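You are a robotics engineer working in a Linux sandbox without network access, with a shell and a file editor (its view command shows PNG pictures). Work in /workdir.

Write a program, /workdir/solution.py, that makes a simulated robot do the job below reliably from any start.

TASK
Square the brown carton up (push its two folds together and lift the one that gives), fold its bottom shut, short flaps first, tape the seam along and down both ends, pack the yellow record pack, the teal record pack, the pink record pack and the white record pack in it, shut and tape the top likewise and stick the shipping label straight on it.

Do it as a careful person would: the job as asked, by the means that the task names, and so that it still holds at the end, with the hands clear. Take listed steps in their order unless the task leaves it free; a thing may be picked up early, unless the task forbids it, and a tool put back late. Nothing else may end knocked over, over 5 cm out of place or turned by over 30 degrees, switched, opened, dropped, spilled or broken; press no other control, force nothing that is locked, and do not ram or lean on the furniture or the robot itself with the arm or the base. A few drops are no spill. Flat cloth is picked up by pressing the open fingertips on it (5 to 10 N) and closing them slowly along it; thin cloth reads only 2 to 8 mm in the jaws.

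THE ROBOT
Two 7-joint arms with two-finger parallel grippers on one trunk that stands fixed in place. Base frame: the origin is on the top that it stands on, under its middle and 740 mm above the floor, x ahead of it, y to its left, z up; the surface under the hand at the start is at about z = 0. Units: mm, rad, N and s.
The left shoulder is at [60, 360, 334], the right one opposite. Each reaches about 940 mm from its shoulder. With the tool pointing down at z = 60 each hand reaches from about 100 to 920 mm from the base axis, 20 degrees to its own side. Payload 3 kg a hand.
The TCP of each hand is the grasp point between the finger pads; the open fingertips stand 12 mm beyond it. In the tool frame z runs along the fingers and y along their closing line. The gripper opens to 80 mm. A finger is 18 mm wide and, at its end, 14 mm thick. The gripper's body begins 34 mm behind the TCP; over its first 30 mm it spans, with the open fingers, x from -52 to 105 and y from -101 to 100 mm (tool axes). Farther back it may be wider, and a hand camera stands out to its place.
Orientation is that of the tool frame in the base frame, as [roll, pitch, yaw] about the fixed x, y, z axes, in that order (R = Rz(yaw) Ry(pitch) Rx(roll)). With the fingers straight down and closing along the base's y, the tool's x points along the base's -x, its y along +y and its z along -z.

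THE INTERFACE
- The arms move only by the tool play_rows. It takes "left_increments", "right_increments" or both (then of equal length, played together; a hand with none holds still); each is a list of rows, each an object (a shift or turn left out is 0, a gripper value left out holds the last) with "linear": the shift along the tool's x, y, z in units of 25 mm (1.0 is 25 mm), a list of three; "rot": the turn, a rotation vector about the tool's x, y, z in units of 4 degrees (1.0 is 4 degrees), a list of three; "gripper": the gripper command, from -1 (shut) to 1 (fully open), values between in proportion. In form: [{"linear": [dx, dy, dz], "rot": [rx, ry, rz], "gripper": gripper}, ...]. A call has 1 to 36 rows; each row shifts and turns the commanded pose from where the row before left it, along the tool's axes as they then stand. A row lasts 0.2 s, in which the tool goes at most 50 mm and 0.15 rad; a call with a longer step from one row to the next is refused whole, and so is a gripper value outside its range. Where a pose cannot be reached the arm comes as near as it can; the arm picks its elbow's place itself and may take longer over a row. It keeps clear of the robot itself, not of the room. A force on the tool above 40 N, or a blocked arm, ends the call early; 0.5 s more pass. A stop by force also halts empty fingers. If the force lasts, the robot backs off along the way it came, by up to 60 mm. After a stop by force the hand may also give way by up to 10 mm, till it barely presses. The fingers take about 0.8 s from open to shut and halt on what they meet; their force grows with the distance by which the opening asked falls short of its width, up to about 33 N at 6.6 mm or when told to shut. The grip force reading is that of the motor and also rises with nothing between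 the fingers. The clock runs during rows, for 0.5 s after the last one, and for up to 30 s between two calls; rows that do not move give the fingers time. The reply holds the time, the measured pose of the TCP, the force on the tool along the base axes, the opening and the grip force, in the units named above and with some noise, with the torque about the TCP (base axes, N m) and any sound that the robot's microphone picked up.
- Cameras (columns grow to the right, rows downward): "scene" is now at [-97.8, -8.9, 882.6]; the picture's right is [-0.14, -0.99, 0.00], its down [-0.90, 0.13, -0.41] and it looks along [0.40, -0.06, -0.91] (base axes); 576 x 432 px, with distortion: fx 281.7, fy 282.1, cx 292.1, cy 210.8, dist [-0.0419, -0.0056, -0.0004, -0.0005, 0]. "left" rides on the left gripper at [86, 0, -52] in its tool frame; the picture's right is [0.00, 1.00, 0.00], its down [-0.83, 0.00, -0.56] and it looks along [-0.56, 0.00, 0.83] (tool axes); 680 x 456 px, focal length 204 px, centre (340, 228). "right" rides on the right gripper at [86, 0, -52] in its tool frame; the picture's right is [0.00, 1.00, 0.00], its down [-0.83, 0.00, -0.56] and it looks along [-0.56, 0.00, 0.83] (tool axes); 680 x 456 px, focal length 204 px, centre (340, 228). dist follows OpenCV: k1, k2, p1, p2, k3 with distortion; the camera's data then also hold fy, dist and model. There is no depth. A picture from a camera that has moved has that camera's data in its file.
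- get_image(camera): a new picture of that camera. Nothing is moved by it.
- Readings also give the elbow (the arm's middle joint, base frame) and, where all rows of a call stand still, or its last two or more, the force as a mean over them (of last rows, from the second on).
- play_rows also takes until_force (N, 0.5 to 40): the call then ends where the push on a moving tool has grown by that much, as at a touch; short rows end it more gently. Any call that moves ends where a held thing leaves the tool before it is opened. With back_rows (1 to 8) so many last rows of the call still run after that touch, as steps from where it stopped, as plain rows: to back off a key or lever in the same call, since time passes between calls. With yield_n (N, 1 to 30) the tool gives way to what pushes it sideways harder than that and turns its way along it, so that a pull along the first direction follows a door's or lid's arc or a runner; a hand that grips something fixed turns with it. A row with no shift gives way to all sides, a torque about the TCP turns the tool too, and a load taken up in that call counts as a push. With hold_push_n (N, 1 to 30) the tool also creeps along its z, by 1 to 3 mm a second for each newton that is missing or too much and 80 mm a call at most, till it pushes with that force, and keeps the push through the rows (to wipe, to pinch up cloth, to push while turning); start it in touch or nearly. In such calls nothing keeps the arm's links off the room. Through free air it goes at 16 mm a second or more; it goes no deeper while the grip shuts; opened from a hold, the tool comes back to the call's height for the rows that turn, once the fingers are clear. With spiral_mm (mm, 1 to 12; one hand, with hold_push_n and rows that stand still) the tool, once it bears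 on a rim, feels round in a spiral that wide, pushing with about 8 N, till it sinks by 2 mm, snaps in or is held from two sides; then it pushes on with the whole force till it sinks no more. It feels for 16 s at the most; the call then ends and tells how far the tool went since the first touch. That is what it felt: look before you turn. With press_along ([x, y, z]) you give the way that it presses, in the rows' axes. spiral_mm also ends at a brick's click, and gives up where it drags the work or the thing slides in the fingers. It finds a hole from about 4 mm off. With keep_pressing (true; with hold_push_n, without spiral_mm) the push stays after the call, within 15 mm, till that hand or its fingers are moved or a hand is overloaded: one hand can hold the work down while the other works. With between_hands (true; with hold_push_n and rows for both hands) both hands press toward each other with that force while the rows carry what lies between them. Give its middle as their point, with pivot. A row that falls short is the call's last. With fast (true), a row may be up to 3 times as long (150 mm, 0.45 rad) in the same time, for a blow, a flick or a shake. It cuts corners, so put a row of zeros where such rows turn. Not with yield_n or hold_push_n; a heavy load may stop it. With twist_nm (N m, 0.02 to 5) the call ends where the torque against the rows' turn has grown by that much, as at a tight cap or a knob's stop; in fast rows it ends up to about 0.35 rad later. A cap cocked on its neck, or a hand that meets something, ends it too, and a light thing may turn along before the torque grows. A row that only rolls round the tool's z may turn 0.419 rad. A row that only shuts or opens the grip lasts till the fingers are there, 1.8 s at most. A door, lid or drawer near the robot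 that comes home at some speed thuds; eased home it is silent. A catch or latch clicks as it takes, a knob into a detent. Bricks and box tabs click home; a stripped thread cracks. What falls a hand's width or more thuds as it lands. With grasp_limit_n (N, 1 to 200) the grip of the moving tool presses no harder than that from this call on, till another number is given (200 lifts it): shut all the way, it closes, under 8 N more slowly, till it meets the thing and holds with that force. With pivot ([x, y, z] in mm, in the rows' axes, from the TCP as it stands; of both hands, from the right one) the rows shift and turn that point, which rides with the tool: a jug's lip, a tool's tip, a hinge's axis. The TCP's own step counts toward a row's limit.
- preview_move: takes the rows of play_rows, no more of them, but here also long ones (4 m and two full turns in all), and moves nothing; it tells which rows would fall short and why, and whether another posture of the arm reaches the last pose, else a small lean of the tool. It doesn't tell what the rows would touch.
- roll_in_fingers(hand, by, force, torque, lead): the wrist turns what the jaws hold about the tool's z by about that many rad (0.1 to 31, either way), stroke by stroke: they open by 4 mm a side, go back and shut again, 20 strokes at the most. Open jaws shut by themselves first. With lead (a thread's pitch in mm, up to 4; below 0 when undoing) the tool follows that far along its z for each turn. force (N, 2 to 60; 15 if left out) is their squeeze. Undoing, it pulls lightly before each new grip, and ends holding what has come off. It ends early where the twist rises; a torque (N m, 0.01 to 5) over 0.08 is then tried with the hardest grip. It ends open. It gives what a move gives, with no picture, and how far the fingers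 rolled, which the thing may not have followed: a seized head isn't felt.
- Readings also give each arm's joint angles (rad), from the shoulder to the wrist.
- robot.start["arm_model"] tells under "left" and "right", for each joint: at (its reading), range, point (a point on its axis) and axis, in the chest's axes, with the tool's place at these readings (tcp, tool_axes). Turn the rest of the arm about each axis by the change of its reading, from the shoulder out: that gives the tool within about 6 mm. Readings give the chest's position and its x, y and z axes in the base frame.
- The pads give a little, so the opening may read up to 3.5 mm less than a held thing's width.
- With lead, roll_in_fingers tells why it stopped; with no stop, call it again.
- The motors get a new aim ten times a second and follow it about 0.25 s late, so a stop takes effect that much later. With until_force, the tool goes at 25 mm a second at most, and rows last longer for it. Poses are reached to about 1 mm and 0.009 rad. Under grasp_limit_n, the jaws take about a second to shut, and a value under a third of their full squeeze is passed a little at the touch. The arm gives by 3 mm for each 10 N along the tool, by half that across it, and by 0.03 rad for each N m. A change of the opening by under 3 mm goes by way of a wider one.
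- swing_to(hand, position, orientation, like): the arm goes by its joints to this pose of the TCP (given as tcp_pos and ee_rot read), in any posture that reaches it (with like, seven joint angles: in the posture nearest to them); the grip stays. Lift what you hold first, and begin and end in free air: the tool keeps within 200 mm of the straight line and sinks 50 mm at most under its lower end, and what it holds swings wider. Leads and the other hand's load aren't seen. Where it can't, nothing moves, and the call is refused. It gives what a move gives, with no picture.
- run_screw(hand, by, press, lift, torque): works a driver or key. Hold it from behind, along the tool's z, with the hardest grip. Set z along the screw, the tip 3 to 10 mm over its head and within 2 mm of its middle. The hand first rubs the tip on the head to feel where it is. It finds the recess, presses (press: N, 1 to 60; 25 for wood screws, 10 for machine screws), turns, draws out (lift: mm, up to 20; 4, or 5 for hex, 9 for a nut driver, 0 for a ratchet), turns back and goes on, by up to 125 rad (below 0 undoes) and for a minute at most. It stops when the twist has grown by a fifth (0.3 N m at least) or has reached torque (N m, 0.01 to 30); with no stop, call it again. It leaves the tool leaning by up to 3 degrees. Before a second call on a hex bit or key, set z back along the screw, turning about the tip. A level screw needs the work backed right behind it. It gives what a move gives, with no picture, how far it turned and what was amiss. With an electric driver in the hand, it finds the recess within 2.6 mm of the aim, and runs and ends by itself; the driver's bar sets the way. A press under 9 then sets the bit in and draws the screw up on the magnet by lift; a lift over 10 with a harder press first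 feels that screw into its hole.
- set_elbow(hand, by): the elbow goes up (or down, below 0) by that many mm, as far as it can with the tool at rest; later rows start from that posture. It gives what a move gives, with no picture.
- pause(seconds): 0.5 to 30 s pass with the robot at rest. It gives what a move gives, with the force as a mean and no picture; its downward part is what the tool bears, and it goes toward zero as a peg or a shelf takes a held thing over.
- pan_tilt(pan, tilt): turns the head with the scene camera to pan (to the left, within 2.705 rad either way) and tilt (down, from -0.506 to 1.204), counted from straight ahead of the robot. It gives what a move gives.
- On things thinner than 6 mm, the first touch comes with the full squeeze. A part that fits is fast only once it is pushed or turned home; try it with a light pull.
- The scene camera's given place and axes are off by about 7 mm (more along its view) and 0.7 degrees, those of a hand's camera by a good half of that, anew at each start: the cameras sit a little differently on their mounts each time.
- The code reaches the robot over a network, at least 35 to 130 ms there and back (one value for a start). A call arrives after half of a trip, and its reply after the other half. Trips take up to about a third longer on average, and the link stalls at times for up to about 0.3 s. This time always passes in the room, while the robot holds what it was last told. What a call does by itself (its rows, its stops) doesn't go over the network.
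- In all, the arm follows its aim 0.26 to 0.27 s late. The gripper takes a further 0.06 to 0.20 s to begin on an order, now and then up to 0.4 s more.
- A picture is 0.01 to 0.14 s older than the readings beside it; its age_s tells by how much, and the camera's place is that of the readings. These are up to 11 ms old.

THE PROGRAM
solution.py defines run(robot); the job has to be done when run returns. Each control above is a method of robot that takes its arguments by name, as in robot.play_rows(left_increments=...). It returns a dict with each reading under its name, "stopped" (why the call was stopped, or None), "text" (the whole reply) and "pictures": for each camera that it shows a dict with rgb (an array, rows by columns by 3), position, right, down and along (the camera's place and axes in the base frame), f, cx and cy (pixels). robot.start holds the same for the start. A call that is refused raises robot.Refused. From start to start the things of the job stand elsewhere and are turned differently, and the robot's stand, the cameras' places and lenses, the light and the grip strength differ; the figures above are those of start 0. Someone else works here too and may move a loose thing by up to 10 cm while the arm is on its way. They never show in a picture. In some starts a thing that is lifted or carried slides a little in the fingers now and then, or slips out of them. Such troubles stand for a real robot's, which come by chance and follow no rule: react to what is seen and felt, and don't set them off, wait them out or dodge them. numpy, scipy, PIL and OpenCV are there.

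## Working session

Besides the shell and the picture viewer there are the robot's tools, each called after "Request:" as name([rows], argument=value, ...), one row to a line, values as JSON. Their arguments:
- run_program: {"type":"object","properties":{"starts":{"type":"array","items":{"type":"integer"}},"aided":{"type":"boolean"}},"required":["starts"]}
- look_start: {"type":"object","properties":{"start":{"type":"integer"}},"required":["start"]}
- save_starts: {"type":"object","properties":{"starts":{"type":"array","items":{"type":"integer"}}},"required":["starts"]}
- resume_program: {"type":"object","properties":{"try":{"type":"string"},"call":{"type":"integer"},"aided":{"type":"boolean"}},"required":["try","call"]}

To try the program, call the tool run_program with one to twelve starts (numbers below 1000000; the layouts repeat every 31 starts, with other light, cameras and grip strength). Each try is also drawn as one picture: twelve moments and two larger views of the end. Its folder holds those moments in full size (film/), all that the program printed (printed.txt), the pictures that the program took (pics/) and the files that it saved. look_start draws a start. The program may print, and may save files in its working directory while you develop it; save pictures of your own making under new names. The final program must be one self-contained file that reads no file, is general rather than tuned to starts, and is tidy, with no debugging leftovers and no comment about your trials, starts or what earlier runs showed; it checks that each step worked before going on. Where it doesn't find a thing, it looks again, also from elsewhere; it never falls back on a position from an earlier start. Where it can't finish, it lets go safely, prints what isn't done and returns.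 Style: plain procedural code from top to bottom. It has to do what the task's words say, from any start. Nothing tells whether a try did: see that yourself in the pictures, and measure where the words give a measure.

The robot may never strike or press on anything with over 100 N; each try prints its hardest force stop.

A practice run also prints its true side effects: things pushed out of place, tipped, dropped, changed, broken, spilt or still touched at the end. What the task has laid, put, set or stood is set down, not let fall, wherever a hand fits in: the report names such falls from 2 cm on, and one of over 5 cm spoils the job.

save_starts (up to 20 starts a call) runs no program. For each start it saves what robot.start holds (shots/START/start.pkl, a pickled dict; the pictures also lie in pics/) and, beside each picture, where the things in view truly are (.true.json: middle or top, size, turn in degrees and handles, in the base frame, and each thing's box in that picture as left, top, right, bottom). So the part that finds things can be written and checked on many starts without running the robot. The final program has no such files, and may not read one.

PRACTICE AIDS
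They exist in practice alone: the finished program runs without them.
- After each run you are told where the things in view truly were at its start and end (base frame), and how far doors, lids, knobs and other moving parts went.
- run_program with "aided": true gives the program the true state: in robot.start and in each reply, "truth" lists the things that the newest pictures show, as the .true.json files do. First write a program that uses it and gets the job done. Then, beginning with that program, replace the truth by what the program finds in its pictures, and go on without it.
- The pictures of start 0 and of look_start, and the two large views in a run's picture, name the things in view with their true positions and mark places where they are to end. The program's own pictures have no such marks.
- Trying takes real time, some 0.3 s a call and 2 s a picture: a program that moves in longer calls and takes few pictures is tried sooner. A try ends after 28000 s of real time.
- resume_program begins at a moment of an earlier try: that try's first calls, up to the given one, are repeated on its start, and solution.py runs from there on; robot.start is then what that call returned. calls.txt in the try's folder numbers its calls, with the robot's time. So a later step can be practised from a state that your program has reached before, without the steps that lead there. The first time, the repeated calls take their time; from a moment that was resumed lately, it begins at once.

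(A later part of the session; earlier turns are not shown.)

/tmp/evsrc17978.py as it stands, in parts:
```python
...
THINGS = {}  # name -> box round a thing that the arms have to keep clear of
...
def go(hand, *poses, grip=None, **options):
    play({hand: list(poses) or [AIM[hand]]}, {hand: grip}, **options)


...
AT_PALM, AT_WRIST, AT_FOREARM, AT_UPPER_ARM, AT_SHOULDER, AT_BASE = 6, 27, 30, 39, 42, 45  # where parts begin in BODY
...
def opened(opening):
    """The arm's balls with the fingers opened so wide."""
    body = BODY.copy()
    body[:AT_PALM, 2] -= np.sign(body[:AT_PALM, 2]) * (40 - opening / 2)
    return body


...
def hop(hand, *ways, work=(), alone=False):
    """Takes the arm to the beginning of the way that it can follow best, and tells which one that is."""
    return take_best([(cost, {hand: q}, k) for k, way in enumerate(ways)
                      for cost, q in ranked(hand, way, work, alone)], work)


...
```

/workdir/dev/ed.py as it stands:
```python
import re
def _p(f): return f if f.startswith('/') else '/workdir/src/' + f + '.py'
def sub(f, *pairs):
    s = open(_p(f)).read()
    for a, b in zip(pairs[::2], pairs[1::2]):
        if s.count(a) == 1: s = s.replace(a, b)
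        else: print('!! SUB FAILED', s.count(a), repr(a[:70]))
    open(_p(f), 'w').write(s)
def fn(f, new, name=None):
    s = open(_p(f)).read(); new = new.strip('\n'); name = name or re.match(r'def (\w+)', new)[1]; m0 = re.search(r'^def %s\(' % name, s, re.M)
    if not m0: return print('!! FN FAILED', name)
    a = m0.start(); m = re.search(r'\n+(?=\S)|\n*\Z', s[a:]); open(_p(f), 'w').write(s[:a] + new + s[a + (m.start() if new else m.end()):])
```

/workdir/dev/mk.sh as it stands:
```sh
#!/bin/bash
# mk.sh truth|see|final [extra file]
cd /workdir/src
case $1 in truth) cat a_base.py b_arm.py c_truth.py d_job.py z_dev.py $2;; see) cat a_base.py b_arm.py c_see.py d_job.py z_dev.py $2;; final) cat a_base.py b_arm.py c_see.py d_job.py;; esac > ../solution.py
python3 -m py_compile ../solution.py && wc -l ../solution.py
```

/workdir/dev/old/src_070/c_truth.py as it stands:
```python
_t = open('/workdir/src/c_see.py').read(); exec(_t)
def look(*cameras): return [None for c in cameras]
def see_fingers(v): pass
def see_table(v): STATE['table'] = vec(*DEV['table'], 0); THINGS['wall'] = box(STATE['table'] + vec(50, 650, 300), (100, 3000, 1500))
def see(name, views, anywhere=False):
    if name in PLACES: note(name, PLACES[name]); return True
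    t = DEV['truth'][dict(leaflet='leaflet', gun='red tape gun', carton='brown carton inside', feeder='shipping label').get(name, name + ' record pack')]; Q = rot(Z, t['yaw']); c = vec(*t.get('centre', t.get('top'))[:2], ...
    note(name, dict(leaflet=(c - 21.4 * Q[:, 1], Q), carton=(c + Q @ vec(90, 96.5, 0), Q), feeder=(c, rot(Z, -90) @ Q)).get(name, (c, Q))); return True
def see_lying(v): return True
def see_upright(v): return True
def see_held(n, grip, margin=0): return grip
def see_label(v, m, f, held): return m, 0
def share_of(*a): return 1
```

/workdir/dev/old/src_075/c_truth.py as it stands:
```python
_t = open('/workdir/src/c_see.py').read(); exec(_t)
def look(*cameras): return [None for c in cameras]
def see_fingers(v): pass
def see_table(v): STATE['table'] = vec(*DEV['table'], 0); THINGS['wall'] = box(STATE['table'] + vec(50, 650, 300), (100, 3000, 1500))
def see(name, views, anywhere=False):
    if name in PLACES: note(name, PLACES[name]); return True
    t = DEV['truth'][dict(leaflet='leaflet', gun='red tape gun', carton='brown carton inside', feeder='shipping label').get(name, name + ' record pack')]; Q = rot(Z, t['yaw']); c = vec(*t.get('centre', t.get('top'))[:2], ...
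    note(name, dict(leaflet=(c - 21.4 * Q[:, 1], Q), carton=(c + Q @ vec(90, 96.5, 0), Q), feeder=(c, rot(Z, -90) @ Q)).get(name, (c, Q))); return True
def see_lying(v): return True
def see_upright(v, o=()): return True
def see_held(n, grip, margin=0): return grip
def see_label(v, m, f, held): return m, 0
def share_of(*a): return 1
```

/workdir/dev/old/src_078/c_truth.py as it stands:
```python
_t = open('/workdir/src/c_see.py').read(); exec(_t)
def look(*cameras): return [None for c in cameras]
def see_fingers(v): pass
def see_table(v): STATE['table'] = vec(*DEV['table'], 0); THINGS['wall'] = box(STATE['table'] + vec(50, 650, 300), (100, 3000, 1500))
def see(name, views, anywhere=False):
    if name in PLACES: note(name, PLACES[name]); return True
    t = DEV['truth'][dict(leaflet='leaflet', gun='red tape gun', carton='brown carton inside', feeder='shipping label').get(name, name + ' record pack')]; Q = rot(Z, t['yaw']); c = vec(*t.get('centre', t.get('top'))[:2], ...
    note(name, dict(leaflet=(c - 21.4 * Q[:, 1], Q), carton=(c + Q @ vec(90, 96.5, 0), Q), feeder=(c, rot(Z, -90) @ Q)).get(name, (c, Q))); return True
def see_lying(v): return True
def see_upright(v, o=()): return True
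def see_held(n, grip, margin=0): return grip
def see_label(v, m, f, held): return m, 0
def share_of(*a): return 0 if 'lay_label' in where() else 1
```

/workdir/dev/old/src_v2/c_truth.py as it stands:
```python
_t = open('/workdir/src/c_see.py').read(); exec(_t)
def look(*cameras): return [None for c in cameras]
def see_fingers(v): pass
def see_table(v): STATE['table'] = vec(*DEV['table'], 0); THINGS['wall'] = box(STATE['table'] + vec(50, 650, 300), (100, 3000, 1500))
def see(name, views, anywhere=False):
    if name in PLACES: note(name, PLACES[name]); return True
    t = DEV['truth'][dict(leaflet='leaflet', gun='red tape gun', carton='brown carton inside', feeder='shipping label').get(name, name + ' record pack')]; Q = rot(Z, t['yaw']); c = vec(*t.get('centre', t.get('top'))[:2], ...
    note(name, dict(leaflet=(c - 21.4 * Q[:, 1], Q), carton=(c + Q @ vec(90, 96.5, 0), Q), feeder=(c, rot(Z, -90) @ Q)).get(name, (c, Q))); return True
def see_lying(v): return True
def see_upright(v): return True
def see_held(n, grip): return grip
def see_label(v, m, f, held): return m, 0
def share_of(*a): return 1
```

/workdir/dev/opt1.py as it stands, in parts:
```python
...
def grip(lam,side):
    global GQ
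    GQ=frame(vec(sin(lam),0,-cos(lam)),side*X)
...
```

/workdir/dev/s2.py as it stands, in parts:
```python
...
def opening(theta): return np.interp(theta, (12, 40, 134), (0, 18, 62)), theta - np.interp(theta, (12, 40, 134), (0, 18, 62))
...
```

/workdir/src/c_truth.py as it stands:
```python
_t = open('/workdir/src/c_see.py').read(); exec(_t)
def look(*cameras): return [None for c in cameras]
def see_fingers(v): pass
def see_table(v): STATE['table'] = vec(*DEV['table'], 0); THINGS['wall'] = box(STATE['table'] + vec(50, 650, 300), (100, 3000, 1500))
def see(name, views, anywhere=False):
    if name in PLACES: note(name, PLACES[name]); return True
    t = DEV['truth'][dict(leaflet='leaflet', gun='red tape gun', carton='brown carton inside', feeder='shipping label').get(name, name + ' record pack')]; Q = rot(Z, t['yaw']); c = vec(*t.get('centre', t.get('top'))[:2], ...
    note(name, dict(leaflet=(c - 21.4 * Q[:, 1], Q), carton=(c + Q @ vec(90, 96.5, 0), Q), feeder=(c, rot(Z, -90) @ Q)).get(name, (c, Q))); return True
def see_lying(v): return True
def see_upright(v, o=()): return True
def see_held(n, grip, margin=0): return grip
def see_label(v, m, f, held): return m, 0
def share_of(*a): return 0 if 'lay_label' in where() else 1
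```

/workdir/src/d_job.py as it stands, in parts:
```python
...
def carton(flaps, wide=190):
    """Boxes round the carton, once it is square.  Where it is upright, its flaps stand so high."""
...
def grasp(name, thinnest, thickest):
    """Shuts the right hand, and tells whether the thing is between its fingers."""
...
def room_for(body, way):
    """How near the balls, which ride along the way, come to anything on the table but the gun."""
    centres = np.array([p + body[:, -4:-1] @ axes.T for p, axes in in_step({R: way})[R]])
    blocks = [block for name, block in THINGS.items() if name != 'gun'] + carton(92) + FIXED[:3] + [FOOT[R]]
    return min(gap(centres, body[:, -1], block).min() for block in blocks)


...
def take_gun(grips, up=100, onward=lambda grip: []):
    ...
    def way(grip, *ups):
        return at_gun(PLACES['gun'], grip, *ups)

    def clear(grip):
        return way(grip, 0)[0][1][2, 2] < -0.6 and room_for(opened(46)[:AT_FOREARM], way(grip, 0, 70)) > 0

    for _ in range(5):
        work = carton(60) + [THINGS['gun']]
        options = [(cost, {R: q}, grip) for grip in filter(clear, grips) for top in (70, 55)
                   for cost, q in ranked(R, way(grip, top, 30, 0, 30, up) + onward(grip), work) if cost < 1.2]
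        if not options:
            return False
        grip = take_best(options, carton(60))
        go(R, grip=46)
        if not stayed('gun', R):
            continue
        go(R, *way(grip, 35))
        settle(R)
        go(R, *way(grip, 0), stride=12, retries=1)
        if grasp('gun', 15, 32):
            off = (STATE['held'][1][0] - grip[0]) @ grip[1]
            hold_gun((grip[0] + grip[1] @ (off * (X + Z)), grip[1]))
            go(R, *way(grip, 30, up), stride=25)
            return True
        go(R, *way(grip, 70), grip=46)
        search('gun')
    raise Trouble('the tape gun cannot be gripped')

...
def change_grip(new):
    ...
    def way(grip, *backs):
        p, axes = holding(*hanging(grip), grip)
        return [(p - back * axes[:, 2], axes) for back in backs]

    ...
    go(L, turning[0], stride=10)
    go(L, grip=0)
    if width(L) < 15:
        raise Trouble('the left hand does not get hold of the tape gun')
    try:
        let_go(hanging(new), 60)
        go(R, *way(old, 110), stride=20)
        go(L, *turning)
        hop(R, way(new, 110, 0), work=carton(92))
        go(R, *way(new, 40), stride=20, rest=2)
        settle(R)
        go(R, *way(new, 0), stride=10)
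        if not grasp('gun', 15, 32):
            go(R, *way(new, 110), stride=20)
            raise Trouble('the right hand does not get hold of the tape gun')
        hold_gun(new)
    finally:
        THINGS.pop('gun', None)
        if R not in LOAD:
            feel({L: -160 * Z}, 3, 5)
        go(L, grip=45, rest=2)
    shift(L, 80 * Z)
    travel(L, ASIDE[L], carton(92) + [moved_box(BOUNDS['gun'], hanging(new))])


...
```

Request:
run_program(starts=[24,4], aided=true)

```text
start 24: the program ran to its end; ended at 119 s after 57 calls; force stops 0; side effects: none; picture: runs/084_start24/film.png
truly, at the start (base frame, mm): yellow record pack middle [95.0, 145.0, 92.0], turned -50.0 degrees; brown carton inside top [117.0, -90.0, 94.0], turned -90.0 degrees; teal record pack middle [234.0, 130.0, 92.0], turned -86.0 degrees; pink record pack middle [317.0, 129.0, 92.0], turned -96.0 degrees; white record pack middle [404.0, 152.0, 92.0], turned -100.0 degrees; shipping label middle [330.0, -435.0, 75.0], turned -88.0 degrees; leaflet middle [540.0, -180.0, 133.0], turned -90.0 degrees; brown carton back top flap middle [363.0, -270.0, 12.0], turned to 0.0 degrees (shut 90.0, open 0.0)
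truly, at the end (base frame, mm): yellow record pack middle [95.0, 145.0, 92.0], turned -50.0 degrees; brown carton inside top [117.0, -90.0, 94.0], turned -90.0 degrees; teal record pack middle [234.0, 130.0, 92.0], turned -86.0 degrees; pink record pack middle [317.0, 129.0, 92.0], turned -96.0 degrees; white record pack middle [404.0, 152.0, 92.0], turned -100.0 degrees; shipping label middle [330.0, -436.0, 75.0], turned -88.0 degrees; red tape gun middle [325.0, -119.0, 61.0], turned -78.0 degrees; leaflet middle [540.0, -180.0, 133.0], turned -90.0 degrees; brown carton back top flap middle [363.0, -270.0, 12.0], turned to 0.4 degrees (shut 90.0, open 0.0); brown carton left top flap middle [359.0, -75.0, 9.0], turned to 0.3 degrees (shut 90.0, open 0.0); brown carton front top flap middle [363.0, -90.0, 2.0], turned to 0.0 degrees (shut 90.0, open 0.0); brown carton back wall middle [214.0, -270.0, 12.0], turned to 178.0 degrees (shut 90.0, open 0.0); brown carton left wall middle [214.0, -75.0, 9.0], turned to 2.0 degrees (shut 90.0, open 0.0); label feeder middle [356.0, -435.0, 38.0], turned -88.0 degrees; brown carton back bottom flap middle [65.0, -270.0, 12.0], turned to 0.0 degrees (shut 90.0, open 0.0); brown carton left bottom flap middle [69.0, -75.0, 9.0], turned to 0.0 degrees (shut 90.0, open 0.0)
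truly, parts that move: brown carton back top flap turns from 90 (shut) to 0 (open) degrees: 0 at the start, 0 to 0.4 on the way, 0.4 at the end; brown carton left top flap turns from 90 (shut) to 0 (open) degrees: 0 at the start, 0 to 0.3 on the way, 0.3 at the end; brown carton front top flap turns from 90 (shut) to 0 (open) degrees: 0 at the start, 0 to 0 on the way, 0 at the end; brown carton back wall turns from 90 (shut) to 0 (open) degrees: 178 at the start, 178 to 178 on the way, 178 at the end; brown carton left wall turns from 90 (shut) to 0 (open) degrees: 2 at the start, 2 to 2 on the way, 2 at the end; brown carton left bottom flap turns from 90 (shut) to 0 (open) degrees: 0 at the start, 0 to 0 on the way, 0 at the end; brown carton back bottom flap turns from 90 (shut) to 0 (open) degrees: 0 at the start, 0 to 0 on the way, 0 at the end; brown carton front bottom flap turns from 90 (shut) to 0 (open) degrees: 0 at the start, 0 to 0 on the way, 0 at the end

start 4: the program ran to its end; ended at 117 s after 57 calls; force stops 0; side effects: none; picture: runs/084_start4/film.png
truly, at the start (base frame, mm): yellow record pack middle [137.0, 183.0, 92.0], turned -95.0 degrees; brown carton inside top [103.0, -119.0, 94.0], turned -81.0 degrees; teal record pack middle [203.0, 141.0, 92.0], turned -96.0 degrees; pink record pack middle [292.0, 175.0, 92.0], turned -77.0 degrees; white record pack middle [425.0, 173.0, 92.0], turned -72.0 degrees; shipping label middle [279.0, -447.0, 75.0], turned -104.0 degrees; leaflet middle [546.0, -234.0, 133.0], turned -92.0 degrees; brown carton back top flap middle [375.0, -256.0, 12.0], turned to 0.0 degrees (shut 90.0, open 0.0)
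truly, at the end (base frame, mm): yellow record pack middle [137.0, 183.0, 92.0], turned -95.0 degrees; brown carton inside top [103.0, -119.0, 94.0], turned -80.0 degrees; teal record pack middle [203.0, 141.0, 92.0], turned -96.0 degrees; pink record pack middle [292.0, 175.0, 92.0], turned -77.0 degrees; white record pack middle [425.0, 173.0, 92.0], turned -72.0 degrees; shipping label middle [279.0, -447.0, 75.0], turned -104.0 degrees; brown carton back top flap middle [375.0, -255.0, 12.0], turned to 0.4 degrees (shut 90.0, open 0.0); leaflet middle [547.0, -234.0, 133.0], turned -91.0 degrees; red tape gun middle [407.0, -351.0, 52.0], turned -78.0 degrees; brown carton left top flap middle [339.0, -64.0, 9.0], turned to 0.0 degrees (shut 90.0, open 0.0); brown carton front top flap middle [345.0, -78.0, 2.0], turned to 0.0 degrees (shut 90.0, open 0.0); brown carton back wall middle [229.0, -280.0, 12.0], turned to 178.0 degrees (shut 90.0, open 0.0); brown carton left wall middle [196.0, -88.0, 9.0], turned to 2.0 degrees (shut 90.0, open 0.0); label feeder middle [304.0, -453.0, 38.0], turned -104.0 degrees; brown carton back bottom flap middle [82.0, -305.0, 12.0], turned to 0.0 degrees (shut 90.0, open 0.0); brown carton left bottom flap middle [53.0, -112.0, 9.0], turned to -0.0 degrees (shut 90.0, open 0.0)
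truly, parts that move: brown carton back top flap turns from 90 (shut) to 0 (open) degrees: 0 at the start, 0 to 0.4 on the way, 0.4 at the end; brown carton back wall turns from 90 (shut) to 0 (open) degrees: 178 at the start, 178 to 178 on the way, 178 at the end; brown carton left top flap turns from 90 (shut) to 0 (open) degrees: 0 at the start, 0 to 0 on the way, 0 at the end; brown carton front top flap turns from 90 (shut) to 0 (open) degrees: 0 at the start, 0 to 0 on the way, 0 at the end; brown carton left wall turns from 90 (shut) to 0 (open) degrees: 2 at the start, 2 to 2 on the way, 2 at the end; brown carton back bottom flap turns from 90 (shut) to 0 (open) degrees: 0 at the start, 0 to 0 on the way, 0 at the end; brown carton left bottom flap turns from 90 (shut) to 0 (open) degrees: 0 at the start, 0 to 0 on the way, -0 at the end; brown carton front bottom flap turns from 90 (shut) to 0 (open) degrees: 0 at the start, 0 to 0 on the way, 0 at the end
```

```bash
cd /workdir; for s in 24 4; do tail -18 runs/084_start$s/log.txt | cut -c1-260; done
```

```text
#36 76 take_gun/settle r(107,-695,71) F(0,-1,0) w46   
#37 77 take_gun r(107,-695,36) F(0,0,0) w46   
#38 78 take_gun/grasp r(107,-695,36) F(0,0,0) w22   
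#39 80 take_gun r(106,-697,135) F(0,1,-4) w22   
  COST 0.68 change_grip/hop_both
#46 97 change_grip l(340,-191,489) F(0,0,-1) w60 r(341,-197,358) F(0,0,-4) w22   
#47 98 change_grip l(340,-191,489) F(0,0,0) w60 r(341,-197,359) F(0,0,-4) w22   
#48 99 change_grip l(340,-191,489) F(0,0,0) w60 r(341,-197,358) F(0,0,-4) w22   
#49 100 change_grip/settle l(341,-190,490) F(0,0,0) w60 r(342,-197,357) F(0,0,-4) w22   
#50 102 change_grip l(340,-190,431) F(0,-1,0) w60   
#51 103 change_grip l(340,-190,431) F(0,0,0) w22   
#52 104 change_grip/let_go r(342,-196,358) F(0,0,0) w60   
#53 106 change_grip r(357,-285,423) F(0,0,1) w60 RED(358,-189,291 y-81)  
#54 110 change_grip l(340,-189,431) F(0,0,0) w22 RED(339,-173,292 y-3)  
  COST 72.39 change_grip/hop
#55 116 change_grip/feel l(340,-190,304) F(1,0,0) w22  touch 
#56 118 change_grip l(340,-189,303) F(0,0,0) w45   
FAILED Trouble('no posture of the arms reaches there') ['run', 'change_grip', 'hop', 'take_best', 'take_best']
#35 73 take_gun/settle r(130,-686,71) F(0,0,0) w46   
#36 74 take_gun r(130,-687,34) F(0,0,0) w46   
#37 76 take_gun/grasp r(130,-687,34) F(0,0,0) w22   
#38 77 take_gun r(131,-686,136) F(-1,0,-4) w22   
  COST 0.61 change_grip/hop_both
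#46 95 change_grip l(341,-190,490) F(0,0,0) w60 r(341,-195,334) F(0,0,-4) w22   
#47 96 change_grip l(341,-190,490) F(0,0,0) w60 r(341,-195,335) F(0,0,-4) w22   
#48 97 change_grip l(341,-190,490) F(0,0,0) w60 r(341,-195,335) F(0,0,-4) w22   
#49 98 change_grip/settle l(340,-190,490) F(0,0,0) w60 r(341,-196,335) F(0,0,-4) w22   
#50 100 change_grip l(340,-191,430) F(0,0,0) w60   
#51 101 change_grip l(340,-191,430) F(0,0,0) w22   
#52 103 change_grip/let_go r(341,-196,335) F(0,0,-1) w60   
#53 105 change_grip r(356,-288,392) F(0,-2,-1) w60 RED(356,-187,291 y-148)  
#54 109 change_grip l(339,-190,430) F(0,1,1) w22 RED(335,-174,292 y-143)  
  COST 72.39 change_grip/hop
#55 115 change_grip/feel l(339,-191,304) F(0,-1,1) w22  touch 
#56 117 change_grip l(339,-191,302) F(0,0,0) w45   
FAILED Trouble('no posture of the arms reaches there') ['run', 'change_grip', 'hop', 'take_best', 'take_best']
```

```bash
cd /workdir/dev; cat > _e.py <<'E'
from ed import *
sub('d_job', "hop(R, way(new, 110, 0), work=carton(92))", "hop(R, way(new, 110, 0), work=carton(92) + [THINGS['gun']])")
E
python _e.py; ./mk.sh see /workdir/dev/exp_b.py
```

```text
2297 ../solution.py
```

Request:
run_program(starts=[24,4], aided=true)

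```text
start 24: the program ran to its end; ended at 82 s after 40 calls; force stops 0; side effects: none; picture: runs/085_start24/film.png
truly, at the start (base frame, mm): yellow record pack middle [95.0, 145.0, 92.0], turned -50.0 degrees; brown carton inside top [117.0, -90.0, 94.0], turned -90.0 degrees; teal record pack middle [234.0, 130.0, 92.0], turned -86.0 degrees; pink record pack middle [317.0, 129.0, 92.0], turned -96.0 degrees; white record pack middle [404.0, 152.0, 92.0], turned -100.0 degrees; shipping label middle [330.0, -435.0, 75.0], turned -88.0 degrees; leaflet middle [540.0, -180.0, 133.0], turned -90.0 degrees; brown carton back top flap middle [363.0, -270.0, 12.0], turned to 0.0 degrees (shut 90.0, open 0.0)
truly, at the end (base frame, mm): yellow record pack middle [95.0, 145.0, 92.0], turned -50.0 degrees; brown carton inside top [117.0, -90.0, 94.0], turned -90.0 degrees; teal record pack middle [234.0, 130.0, 92.0], turned -86.0 degrees; pink record pack middle [317.0, 129.0, 92.0], turned -96.0 degrees; white record pack middle [404.0, 152.0, 92.0], turned -100.0 degrees; shipping label middle [330.0, -435.0, 75.0], turned -88.0 degrees; red tape gun middle [152.0, -672.0, 29.0], turned 30.0 degrees; label feeder middle [356.0, -435.0, 38.0], turned -88.0 degrees; brown carton right wall middle [214.0, -285.0, 5.0], turned to 2.0 degrees (shut 90.0, open 0.0); brown carton back bottom flap middle [65.0, -270.0, 12.0], turned to 0.0 degrees (shut 90.0, open 0.0); brown carton back wall middle [214.0, -270.0, 12.0], turned to 178.0 degrees (shut 90.0, open 0.0)
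truly, parts that move: brown carton back top flap turns from 90 (shut) to 0 (open) degrees: 0 at the start, 0 to 0 on the way, 0 at the end; brown carton left top flap turns from 90 (shut) to 0 (open) degrees: 0 at the start, 0 to 0 on the way, 0 at the end; brown carton front top flap turns from 90 (shut) to 0 (open) degrees: 0 at the start, 0 to 0 on the way, 0 at the end; brown carton back wall turns from 90 (shut) to 0 (open) degrees: 178 at the start, 178 to 178 on the way, 178 at the end; brown carton left wall turns from 90 (shut) to 0 (open) degrees: 2 at the start, 2 to 2 on the way, 2 at the end; brown carton left bottom flap turns from 90 (shut) to 0 (open) degrees: 0 at the start, 0 to 0 on the way, 0 at the end; brown carton back bottom flap turns from 90 (shut) to 0 (open) degrees: 0 at the start, 0 to 0 on the way, 0 at the end; brown carton front bottom flap turns from 90 (shut) to 0 (open) degrees: 0 at the start, 0 to 0 on the way, 0 at the end

start 4: the program ran to its end; ended at 127 s after 65 calls; force stops 0; side effects: ds gun is still touched; picture: runs/085_start4/film.png
truly, at the start (base frame, mm): yellow record pack middle [137.0, 183.0, 92.0], turned -95.0 degrees; brown carton inside top [103.0, -119.0, 94.0], turned -81.0 degrees; teal record pack middle [203.0, 141.0, 92.0], turned -96.0 degrees; pink record pack middle [292.0, 175.0, 92.0], turned -77.0 degrees; white record pack middle [425.0, 173.0, 92.0], turned -72.0 degrees; shipping label middle [279.0, -447.0, 75.0], turned -104.0 degrees; leaflet middle [546.0, -234.0, 133.0], turned -92.0 degrees; brown carton back top flap middle [375.0, -256.0, 12.0], turned to 0.0 degrees (shut 90.0, open 0.0)
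truly, at the end (base frame, mm): yellow record pack middle [137.0, 183.0, 92.0], turned -95.0 degrees; brown carton inside top [103.0, -119.0, 94.0], turned -81.0 degrees; teal record pack middle [203.0, 141.0, 92.0], turned -96.0 degrees; pink record pack middle [292.0, 175.0, 92.0], turned -77.0 degrees; white record pack middle [425.0, 173.0, 92.0], turned -72.0 degrees; shipping label middle [279.0, -447.0, 75.0], turned -104.0 degrees; red tape gun middle [353.0, -257.0, 258.0], turned -81.0 degrees; leaflet middle [546.0, -234.0, 133.0], turned -92.0 degrees; brown carton back top flap middle [375.0, -256.0, 12.0], turned to 0.0 degrees (shut 90.0, open 0.0); brown carton back wall middle [229.0, -281.0, 12.0], turned to 178.0 degrees (shut 90.0, open 0.0); label feeder middle [304.0, -453.0, 38.0], turned -104.0 degrees; brown carton front top flap middle [346.0, -79.0, 2.0], turned to 0.0 degrees (shut 90.0, open 0.0); brown carton left top flap middle [340.0, -65.0, 9.0], turned to 0.0 degrees (shut 90.0, open 0.0); brown carton left wall middle [197.0, -88.0, 9.0], turned to 2.0 degrees (shut 90.0, open 0.0); brown carton back bottom flap middle [82.0, -305.0, 12.0], turned to 0.0 degrees (shut 90.0, open 0.0)
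truly, parts that move: brown carton back top flap turns from 90 (shut) to 0 (open) degrees: 0 at the start, 0 to 0 on the way, 0 at the end; brown carton back wall turns from 90 (shut) to 0 (open) degrees: 178 at the start, 178 to 178 on the way, 178 at the end; brown carton left top flap turns from 90 (shut) to 0 (open) degrees: 0 at the start, 0 to 0 on the way, 0 at the end; brown carton front top flap turns from 90 (shut) to 0 (open) degrees: 0 at the start, 0 to 0 on the way, 0 at the end; brown carton left wall turns from 90 (shut) to 0 (open) degrees: 2 at the start, 2 to 2 on the way, 2 at the end; brown carton back bottom flap turns from 90 (shut) to 0 (open) degrees: 0 at the start, 0 to 0 on the way, 0 at the end; brown carton left bottom flap turns from 90 (shut) to 0 (open) degrees: 0 at the start, 0 to 0 on the way, 0 at the end; brown carton front bottom flap turns from 90 (shut) to 0 (open) degrees: 0 at the start, 0 to 0 on the way, 0 at the end
```

```bash
cd /workdir; grep -hE "TOLD|FAILED|PRINT|STOP|drag_gun/feel" runs/085_start*/log.txt | cut -c1-220; cat /tmp/all.txt | cut -c1-200 | head -40
```

```text
TOLD handy [ 161. -655.   29.] 22 tilt 0 TRUE [161.0, -655.0, 29.0] 22.0 0
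#39 81 take_gun r(129,-688,135) F(0,-1,0) w0  STOP stopped in row 5 (right hand): the held thing left the tool; the commanded pose is now the measured one 
FAILED Slipped('it slipped out of the fingers') ['run', 'take_gun', 'go', 'play', 'command', 'command']
TOLD handy [ 162. -657.   29.] 22 tilt 0 TRUE [162.0, -656.0, 29.0] 22.0 0
#62 122 change_grip r(354,-268,337) F(-1,0,0) w34 RED(354,-270,263 y-80) STOP stopped in row 6 (left hand): the held thing left the tool; the commanded pose is now the measured one 
FAILED Trouble('stopped in row 6 (left hand): the held thing left the tool; the commanded pose is now the measured one') ['run', 'change_grip', 'go', 'play']
```

```bash
cd /workdir/dev; tail -9 ../runs/085_start4/log.txt | cut -c1-150; cat > _e.py <<'E'
from ed import *
sub('d_job', """        if not grasp('gun', 15, 32):
            go(R, *way(new, 110), stride=20)
""", """        if not grasp('gun', 15, 38):
            go(R, grip=60)
            go(R, *way(new, 110), stride=20)
""", "        if grasp('gun', 15, 32):", "        if grasp('gun', 15, opening(grip) - 14):",
"go(L, grip=45, rest=2)", "go(L, grip=55, rest=2)",
"""    def clear(grip):
        return way(grip, 0)[0][1][2, 2] < -0.6 and room_for(opened(46)[:AT_FOREARM], way(grip, 0, 70)) > 0
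""", """    def opening(grip):
        return 46 + 14 * abs(grip[1][2, 1])

    def clear(grip):
        return way(grip, 0)[0][1][2, 2] < -0.6 and room_for(opened(opening(grip))[:AT_FOREARM], way(grip, 0, 70)) > 0
""", "        go(R, grip=46)\n", "        go(R, grip=opening(grip))\n")
E
python _e.py; ./mk.sh see /workdir/dev/exp_b.py
```

```text
#54 109 change_grip l(340,-191,431) F(-1,-1,-2) w22 RED(336,-176,292 y-125)  
#58 117 change_grip r(347,-230,347) F(0,0,0) w60   
#59 118 change_grip/settle r(347,-230,348) F(0,0,0) w60   
#60 119 change_grip r(341,-191,360) F(1,-1,0) w60   
#61 121 change_grip/grasp r(341,-192,360) F(-1,0,0) w34 RED(338,-175,292 y-92)  
#62 122 change_grip r(354,-268,337) F(-1,0,0) w34 RED(354,-270,263 y-80) STOP stopped in row 6 (left hand): the held thing left the tool; the commande
#63 125 change_grip/feel l(340,-191,389) F(0,0,1) w0  touch 
#64 127 change_grip l(341,-191,395) F(-2,6,8) w44   
FAILED Trouble('stopped in row 6 (left hand): the held thing left the tool; the commanded pose is now the measured one') ['run', 'change_grip', 'go', 
2301 ../solution.py
```

Request:
run_program(starts=[4,1], aided=true)

```text
start 4: the program ran to its end; ended at 394 s after 179 calls; force stops 1, the hardest at 40 N; side effects: ds gun is still touched; picture: runs/086_start4/film.png
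truly, at the start (base frame, mm): yellow record pack middle [137.0, 183.0, 92.0], turned -95.0 degrees; brown carton inside top [103.0, -119.0, 94.0], turned -81.0 degrees; teal record pack middle [203.0, 141.0, 92.0], turned -96.0 degrees; pink record pack middle [292.0, 175.0, 92.0], turned -77.0 degrees; white record pack middle [425.0, 173.0, 92.0], turned -72.0 degrees; shipping label middle [279.0, -447.0, 75.0], turned -104.0 degrees; leaflet middle [546.0, -234.0, 133.0], turned -92.0 degrees; brown carton back top flap middle [375.0, -256.0, 12.0], turned to 0.0 degrees (shut 90.0, open 0.0)
truly, at the end (base frame, mm): yellow record pack middle [137.0, 183.0, 92.0], turned -95.0 degrees; brown carton inside top [103.0, -119.0, 94.0], turned -81.0 degrees; teal record pack middle [203.0, 141.0, 92.0], turned -96.0 degrees; pink record pack middle [292.0, 175.0, 92.0], turned -77.0 degrees; white record pack middle [425.0, 173.0, 92.0], turned -72.0 degrees; shipping label middle [279.0, -447.0, 75.0], turned -104.0 degrees; red tape gun middle [160.0, -657.0, 127.0], turned 22.0 degrees; label feeder middle [304.0, -453.0, 38.0], turned -104.0 degrees; brown carton right bottom flap middle [88.0, -319.0, 5.0], turned to -0.0 degrees (shut 90.0, open 0.0); brown carton back bottom flap middle [82.0, -305.0, 12.0], turned to 0.0 degrees (shut 90.0, open 0.0); brown carton right wall middle [231.0, -296.0, 5.0], turned to 2.0 degrees (shut 90.0, open 0.0); brown carton back wall middle [229.0, -281.0, 12.0], turned to 178.0 degrees (shut 90.0, open 0.0)
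truly, parts that move: brown carton back top flap turns from 90 (shut) to 0 (open) degrees: 0 at the start, 0 to 0 on the way, 0 at the end; brown carton back wall turns from 90 (shut) to 0 (open) degrees: 178 at the start, 178 to 178 on the way, 178 at the end; brown carton left top flap turns from 90 (shut) to 0 (open) degrees: 0 at the start, 0 to 0 on the way, 0 at the end; brown carton front top flap turns from 90 (shut) to 0 (open) degrees: 0 at the start, 0 to 0 on the way, 0 at the end; brown carton left wall turns from 90 (shut) to 0 (open) degrees: 2 at the start, 2 to 2 on the way, 2 at the end; brown carton back bottom flap turns from 90 (shut) to 0 (open) degrees: 0 at the start, 0 to 0 on the way, 0 at the end; brown carton left bottom flap turns from 90 (shut) to 0 (open) degrees: 0 at the start, 0 to 0 on the way, 0 at the end; brown carton front bottom flap turns from 90 (shut) to 0 (open) degrees: 0 at the start, 0 to 0 on the way, 0 at the end

start 1: the program ran to its end; ended at 422 s after 168 calls; force stops 1, the hardest at 40 N; side effects: ds gun is still touched; picture: runs/086_start1/film.png
truly, at the start (base frame, mm): yellow record pack middle [120.0, 104.0, 92.0], turned -96.0 degrees; brown carton inside top [91.0, -180.0, 94.0], turned -77.0 degrees; teal record pack middle [202.0, 82.0, 92.0], turned -103.0 degrees; pink record pack middle [310.0, 154.0, 92.0], turned -82.0 degrees; white record pack middle [430.0, 108.0, 92.0], turned -99.0 degrees; shipping label middle [374.0, -548.0, 75.0], turned -119.0 degrees; leaflet middle [538.0, -239.0, 133.0], turned -87.0 degrees; brown carton back top flap middle [372.0, -297.0, 12.0], turned to 0.0 degrees (shut 90.0, open 0.0); brown carton back wall middle [228.0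, -332.0, 12.0], turned to 178.0 degrees (shut 90.0, open 0.0); label feeder middle [397.0, -561.0, 38.0], turned -119.0 degrees; brown carton front top flap middle [330.0, -122.0, 2.0], turned to 0.0 degrees (shut 90.0, open 0.0); brown carton left top flap middle [323.0, -108.0, 9.0], turned to 0.0 degrees (shut 90.0, open 0.0)
truly, at the end (base frame, mm): yellow record pack middle [120.0, 104.0, 92.0], turned -96.0 degrees; brown carton inside top [91.0, -180.0, 94.0], turned -77.0 degrees; teal record pack middle [202.0, 82.0, 92.0], turned -103.0 degrees; pink record pack middle [310.0, 154.0, 92.0], turned -82.0 degrees; white record pack middle [430.0, 108.0, 92.0], turned -99.0 degrees; shipping label middle [374.0, -548.0, 75.0], turned -119.0 degrees; red tape gun middle [162.0, -656.0, 126.0], turned 22.0 degrees; label feeder middle [397.0, -561.0, 38.0], turned -119.0 degrees; brown carton right bottom flap middle [90.0, -380.0, 5.0], turned to -0.0 degrees (shut 90.0, open 0.0); brown carton back bottom flap middle [83.0, -367.0, 12.0], turned to 0.0 degrees (shut 90.0, open 0.0); brown carton back wall middle [228.0, -332.0, 12.0], turned to 178.0 degrees (shut 90.0, open 0.0)
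truly, parts that move: brown carton back top flap turns from 90 (shut) to 0 (open) degrees: 0 at the start, 0 to 0 on the way, 0 at the end; brown carton back wall turns from 90 (shut) to 0 (open) degrees: 178 at the start, 178 to 178 on the way, 178 at the end; brown carton front top flap turns from 90 (shut) to 0 (open) degrees: 0 at the start, 0 to 0 on the way, 0 at the end; brown carton left top flap turns from 90 (shut) to 0 (open) degrees: 0 at the start, 0 to 0 on the way, 0 at the end; brown carton left wall turns from 90 (shut) to 0 (open) degrees: 2 at the start, 2 to 2 on the way, 2 at the end; brown carton left bottom flap turns from 90 (shut) to 0 (open) degrees: 0 at the start, 0 to 0 on the way, 0 at the end; brown carton front bottom flap turns from 90 (shut) to 0 (open) degrees: 0 at the start, 0 to 0 on the way, 0 at the end; brown carton back bottom flap turns from 90 (shut) to 0 (open) degrees: 0 at the start, 0 to 0 on the way, 0 at the end
```

```bash
cd /workdir; grep -hE "TOLD|FAILED|PRINT|STOP|drag_gun/feel" runs/086_start*/log.txt | cut -c1-220; cat /tmp/all.txt | cut -c1-200 | head -40
```

```text
TOLD handy [ 161. -655.   29.] 22 tilt 0 TRUE [160.0, -655.0, 29.0] 22.0 0
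TOLD on edge [ 189. -674.   51.] 159 tilt 90 TRUE [188.0, -674.0, 49.0] 160.0 90
TOLD found [ 187. -671.   52.] 161 tilt 99 TRUE [188.0, -674.0, 49.0] 160.0 90
#99 222 attempt/put_gun_handy/lay_gun/fetch_gun/drag_gun/feel r(156,-660,122) F(1,-1,0) w0  touch 
#101 226 attempt/put_gun_handy/lay_gun/fetch_gun/drag_gun/slide r(191,-644,122) F(0,0,0) w1  STOP stopped in row 12 (right hand): the force on the tool passed its limit at 40 N (the readings are from after th 
#114 279 attempt/put_gun_handy/lay_gun/fetch_gun/drag_gun/feel r(214,-646,121) F(1,0,0) w0  touch 
#129 336 attempt/put_gun_handy/lay_gun/fetch_gun/drag_gun/feel r(260,-582,69) F(1,1,1) w60  touch 
TOLD recovered [ 162. -654.   29.] 22 tilt 0 TRUE [161.0, -655.0, 29.0] 22.0 0
FAILED ValueError('min() iterable argument is empty') ['run']
TOLD handy [ 164. -656.   29.] 22 tilt 0 TRUE [163.0, -656.0, 29.0] 22.0 0
TOLD on edge [ 188. -672.   51.] 160 tilt 90 TRUE [188.0, -673.0, 49.0] 161.0 90
TOLD found [ 190. -673.   62.] 162 tilt 94 TRUE [188.0, -673.0, 49.0] 161.0 90
#96 212 attempt/put_gun_handy/lay_gun/fetch_gun/drag_gun/feel r(159,-663,122) F(0,1,0) w0  touch 
#141 336 attempt/put_gun_handy/lay_gun/fetch_gun/change_grip/hop RED(362,-174,282 y167) STOP stopped (right hand): the force on the tool passed its limit at 40 N (the readings are from after the stop) (h {'MISSED': [0.0,
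TOLD recovered [ 157. -657.   29.] 22 tilt 0 TRUE [158.0, -657.0, 29.0] 22.0 0
FAILED ValueError('min() iterable argument is empty') ['run']
0 t1053 cpu101 | shut.over:r-leaflet=4 shut.hold:r-leaflet=4
7 t1079 cpu70 stand_up/carry/hop_both:c1.48 shut/hop_both:c1.03 lay_label/hop_both:c0.83 | stand_up:r-leaflet=6 shut.over:r-leaflet=2 shut.hold:r-leaflet=2 shut.out:r-leaflet=4 shut.brace:r-leaflet=5 
9 t1030 cpu69 lay_label/hop_both:c0.81 |
11 t1030 cpu75 | shut.over:r-leaflet=4 shut.hold:r-leaflet=4 shut.out:r-leaflet=5 shut.brace:r-leaflet=6 shut.rise:r-leaflet=5
12 t1013 cpu135 | shut.over:r-leaflet=3 shut.hold:r-leaflet=3 shut.out:r-leaflet=4 shut.brace:r-leaflet=5 shut.rise:r-leaflet=4 lay_label:r-leaflet=6
14 t1027 cpu84 lay_label/hop_both:c0.82 |
15 t1039 cpu64 | take_label:r-gun=2
21 t1032 cpu101 | shut.over:r-leaflet=5 shut.hold:r-leaflet=6 shut.out:r-leaflet=6 shut.rise:r-leaflet=6
23 t1037 cpu112 | take_label:r-gun=0
24 t1040 cpu77 | turn_over:r-feeder=5 splay:r-feeder=5
```

```bash
cd /workdir/dev; sed -n '/^#13[0-9] /,/^#15[0-9] /p' ../runs/086_start1/log.txt | cut -c1-330 | sed 's#attempt/put_gun_handy/lay_gun/fetch_gun/##' | head -22; ./mk.sh see; rm -rf old/src_087; cp -r ../src old/src_087
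```

```text
#130 337 drag_gun/slide r(260,-582,69) F(-2,1,13) w60   
#131 342 drag_gun/slide r(176,-657,69) F(1,2,11) w60   
#132 344 drag_gun r(176,-656,127) F(0,0,0) w60   
    see#140 gun [ 157. -779.] 63 sh34 [ -22. -111.   63.    0.   -0.    1.]
    see#140 gun [ 197. -748.] 69 sh9 [ -39. -123.   69.   -2.  -46.   -9.]
    see#140 gun [ 243. -745.] 109 sh7 [   3. -123.  109.   -1.  -51.   79.]
    see#140 gun [ 294. -536.] -8 sh11 [ 57.  88.  -8.  -1. -46. 180.]
    see#140 gun [ 219. -703.] 73 sh8 [ -7. -70.  73.  -1. -50. -80.]
    see#140 gun [ 157. -779.] 63 sh34 [ -63. -141.   63.   -1.   -1.    2.]
    see#140 gun [ 354. -504.] -134 sh8 [ 129.  130. -134.   -1.  -32.   93.]
    see#140 gun [ 297. -569.] 10 sh12 [ 76.  67.  10.   0. -38. 193.]
    see#140 gun [ 204. -750.] 95 sh6 [ -14. -111.   95.    1.  -30.  -87.]
    see#140 gun [ 157. -779.] 63 sh35 [ -42. -126.   63.   -1.   -1.    2.]
    see#140 gun [ 158. -779.] 62 sh13 [ -48. -131.   62.   -2.    3.   91.]
    see#140 gun [ 198. -785.] 106 sh11 [  -1. -132.  106.    0.   -8.  186.]
    see#140 gun [ 182. -771.] 86 sh6 [ -26. -125.   86.   -1.  -12.  -91.]
    see#140 gun [ 157. -778.] 63 sh35 [ -21. -110.   63.   -0.   -0.    2.]
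    see#140 gun [ 155. -777.] 65 sh14 [ -25. -110.   65.   -1.    4.   97.]
    see#140 gun [ 142. -773.] 81 sh16 [ -33. -103.   81.    3.    1.  183.]
    see#140 gun [ 160. -779.] 64 sh10 [ -34. -123.   64.   -2.   13.  -87.]
    see#140 gun [ 156. -778.] 63 sh34 [ -24. -112.   63.   -0.    0.    1.]
    see#140 gun [ 160. -771.] 58 sh13 [ -20. -104.   58.   -4.   17.   93.]
2278 ../solution.py
```

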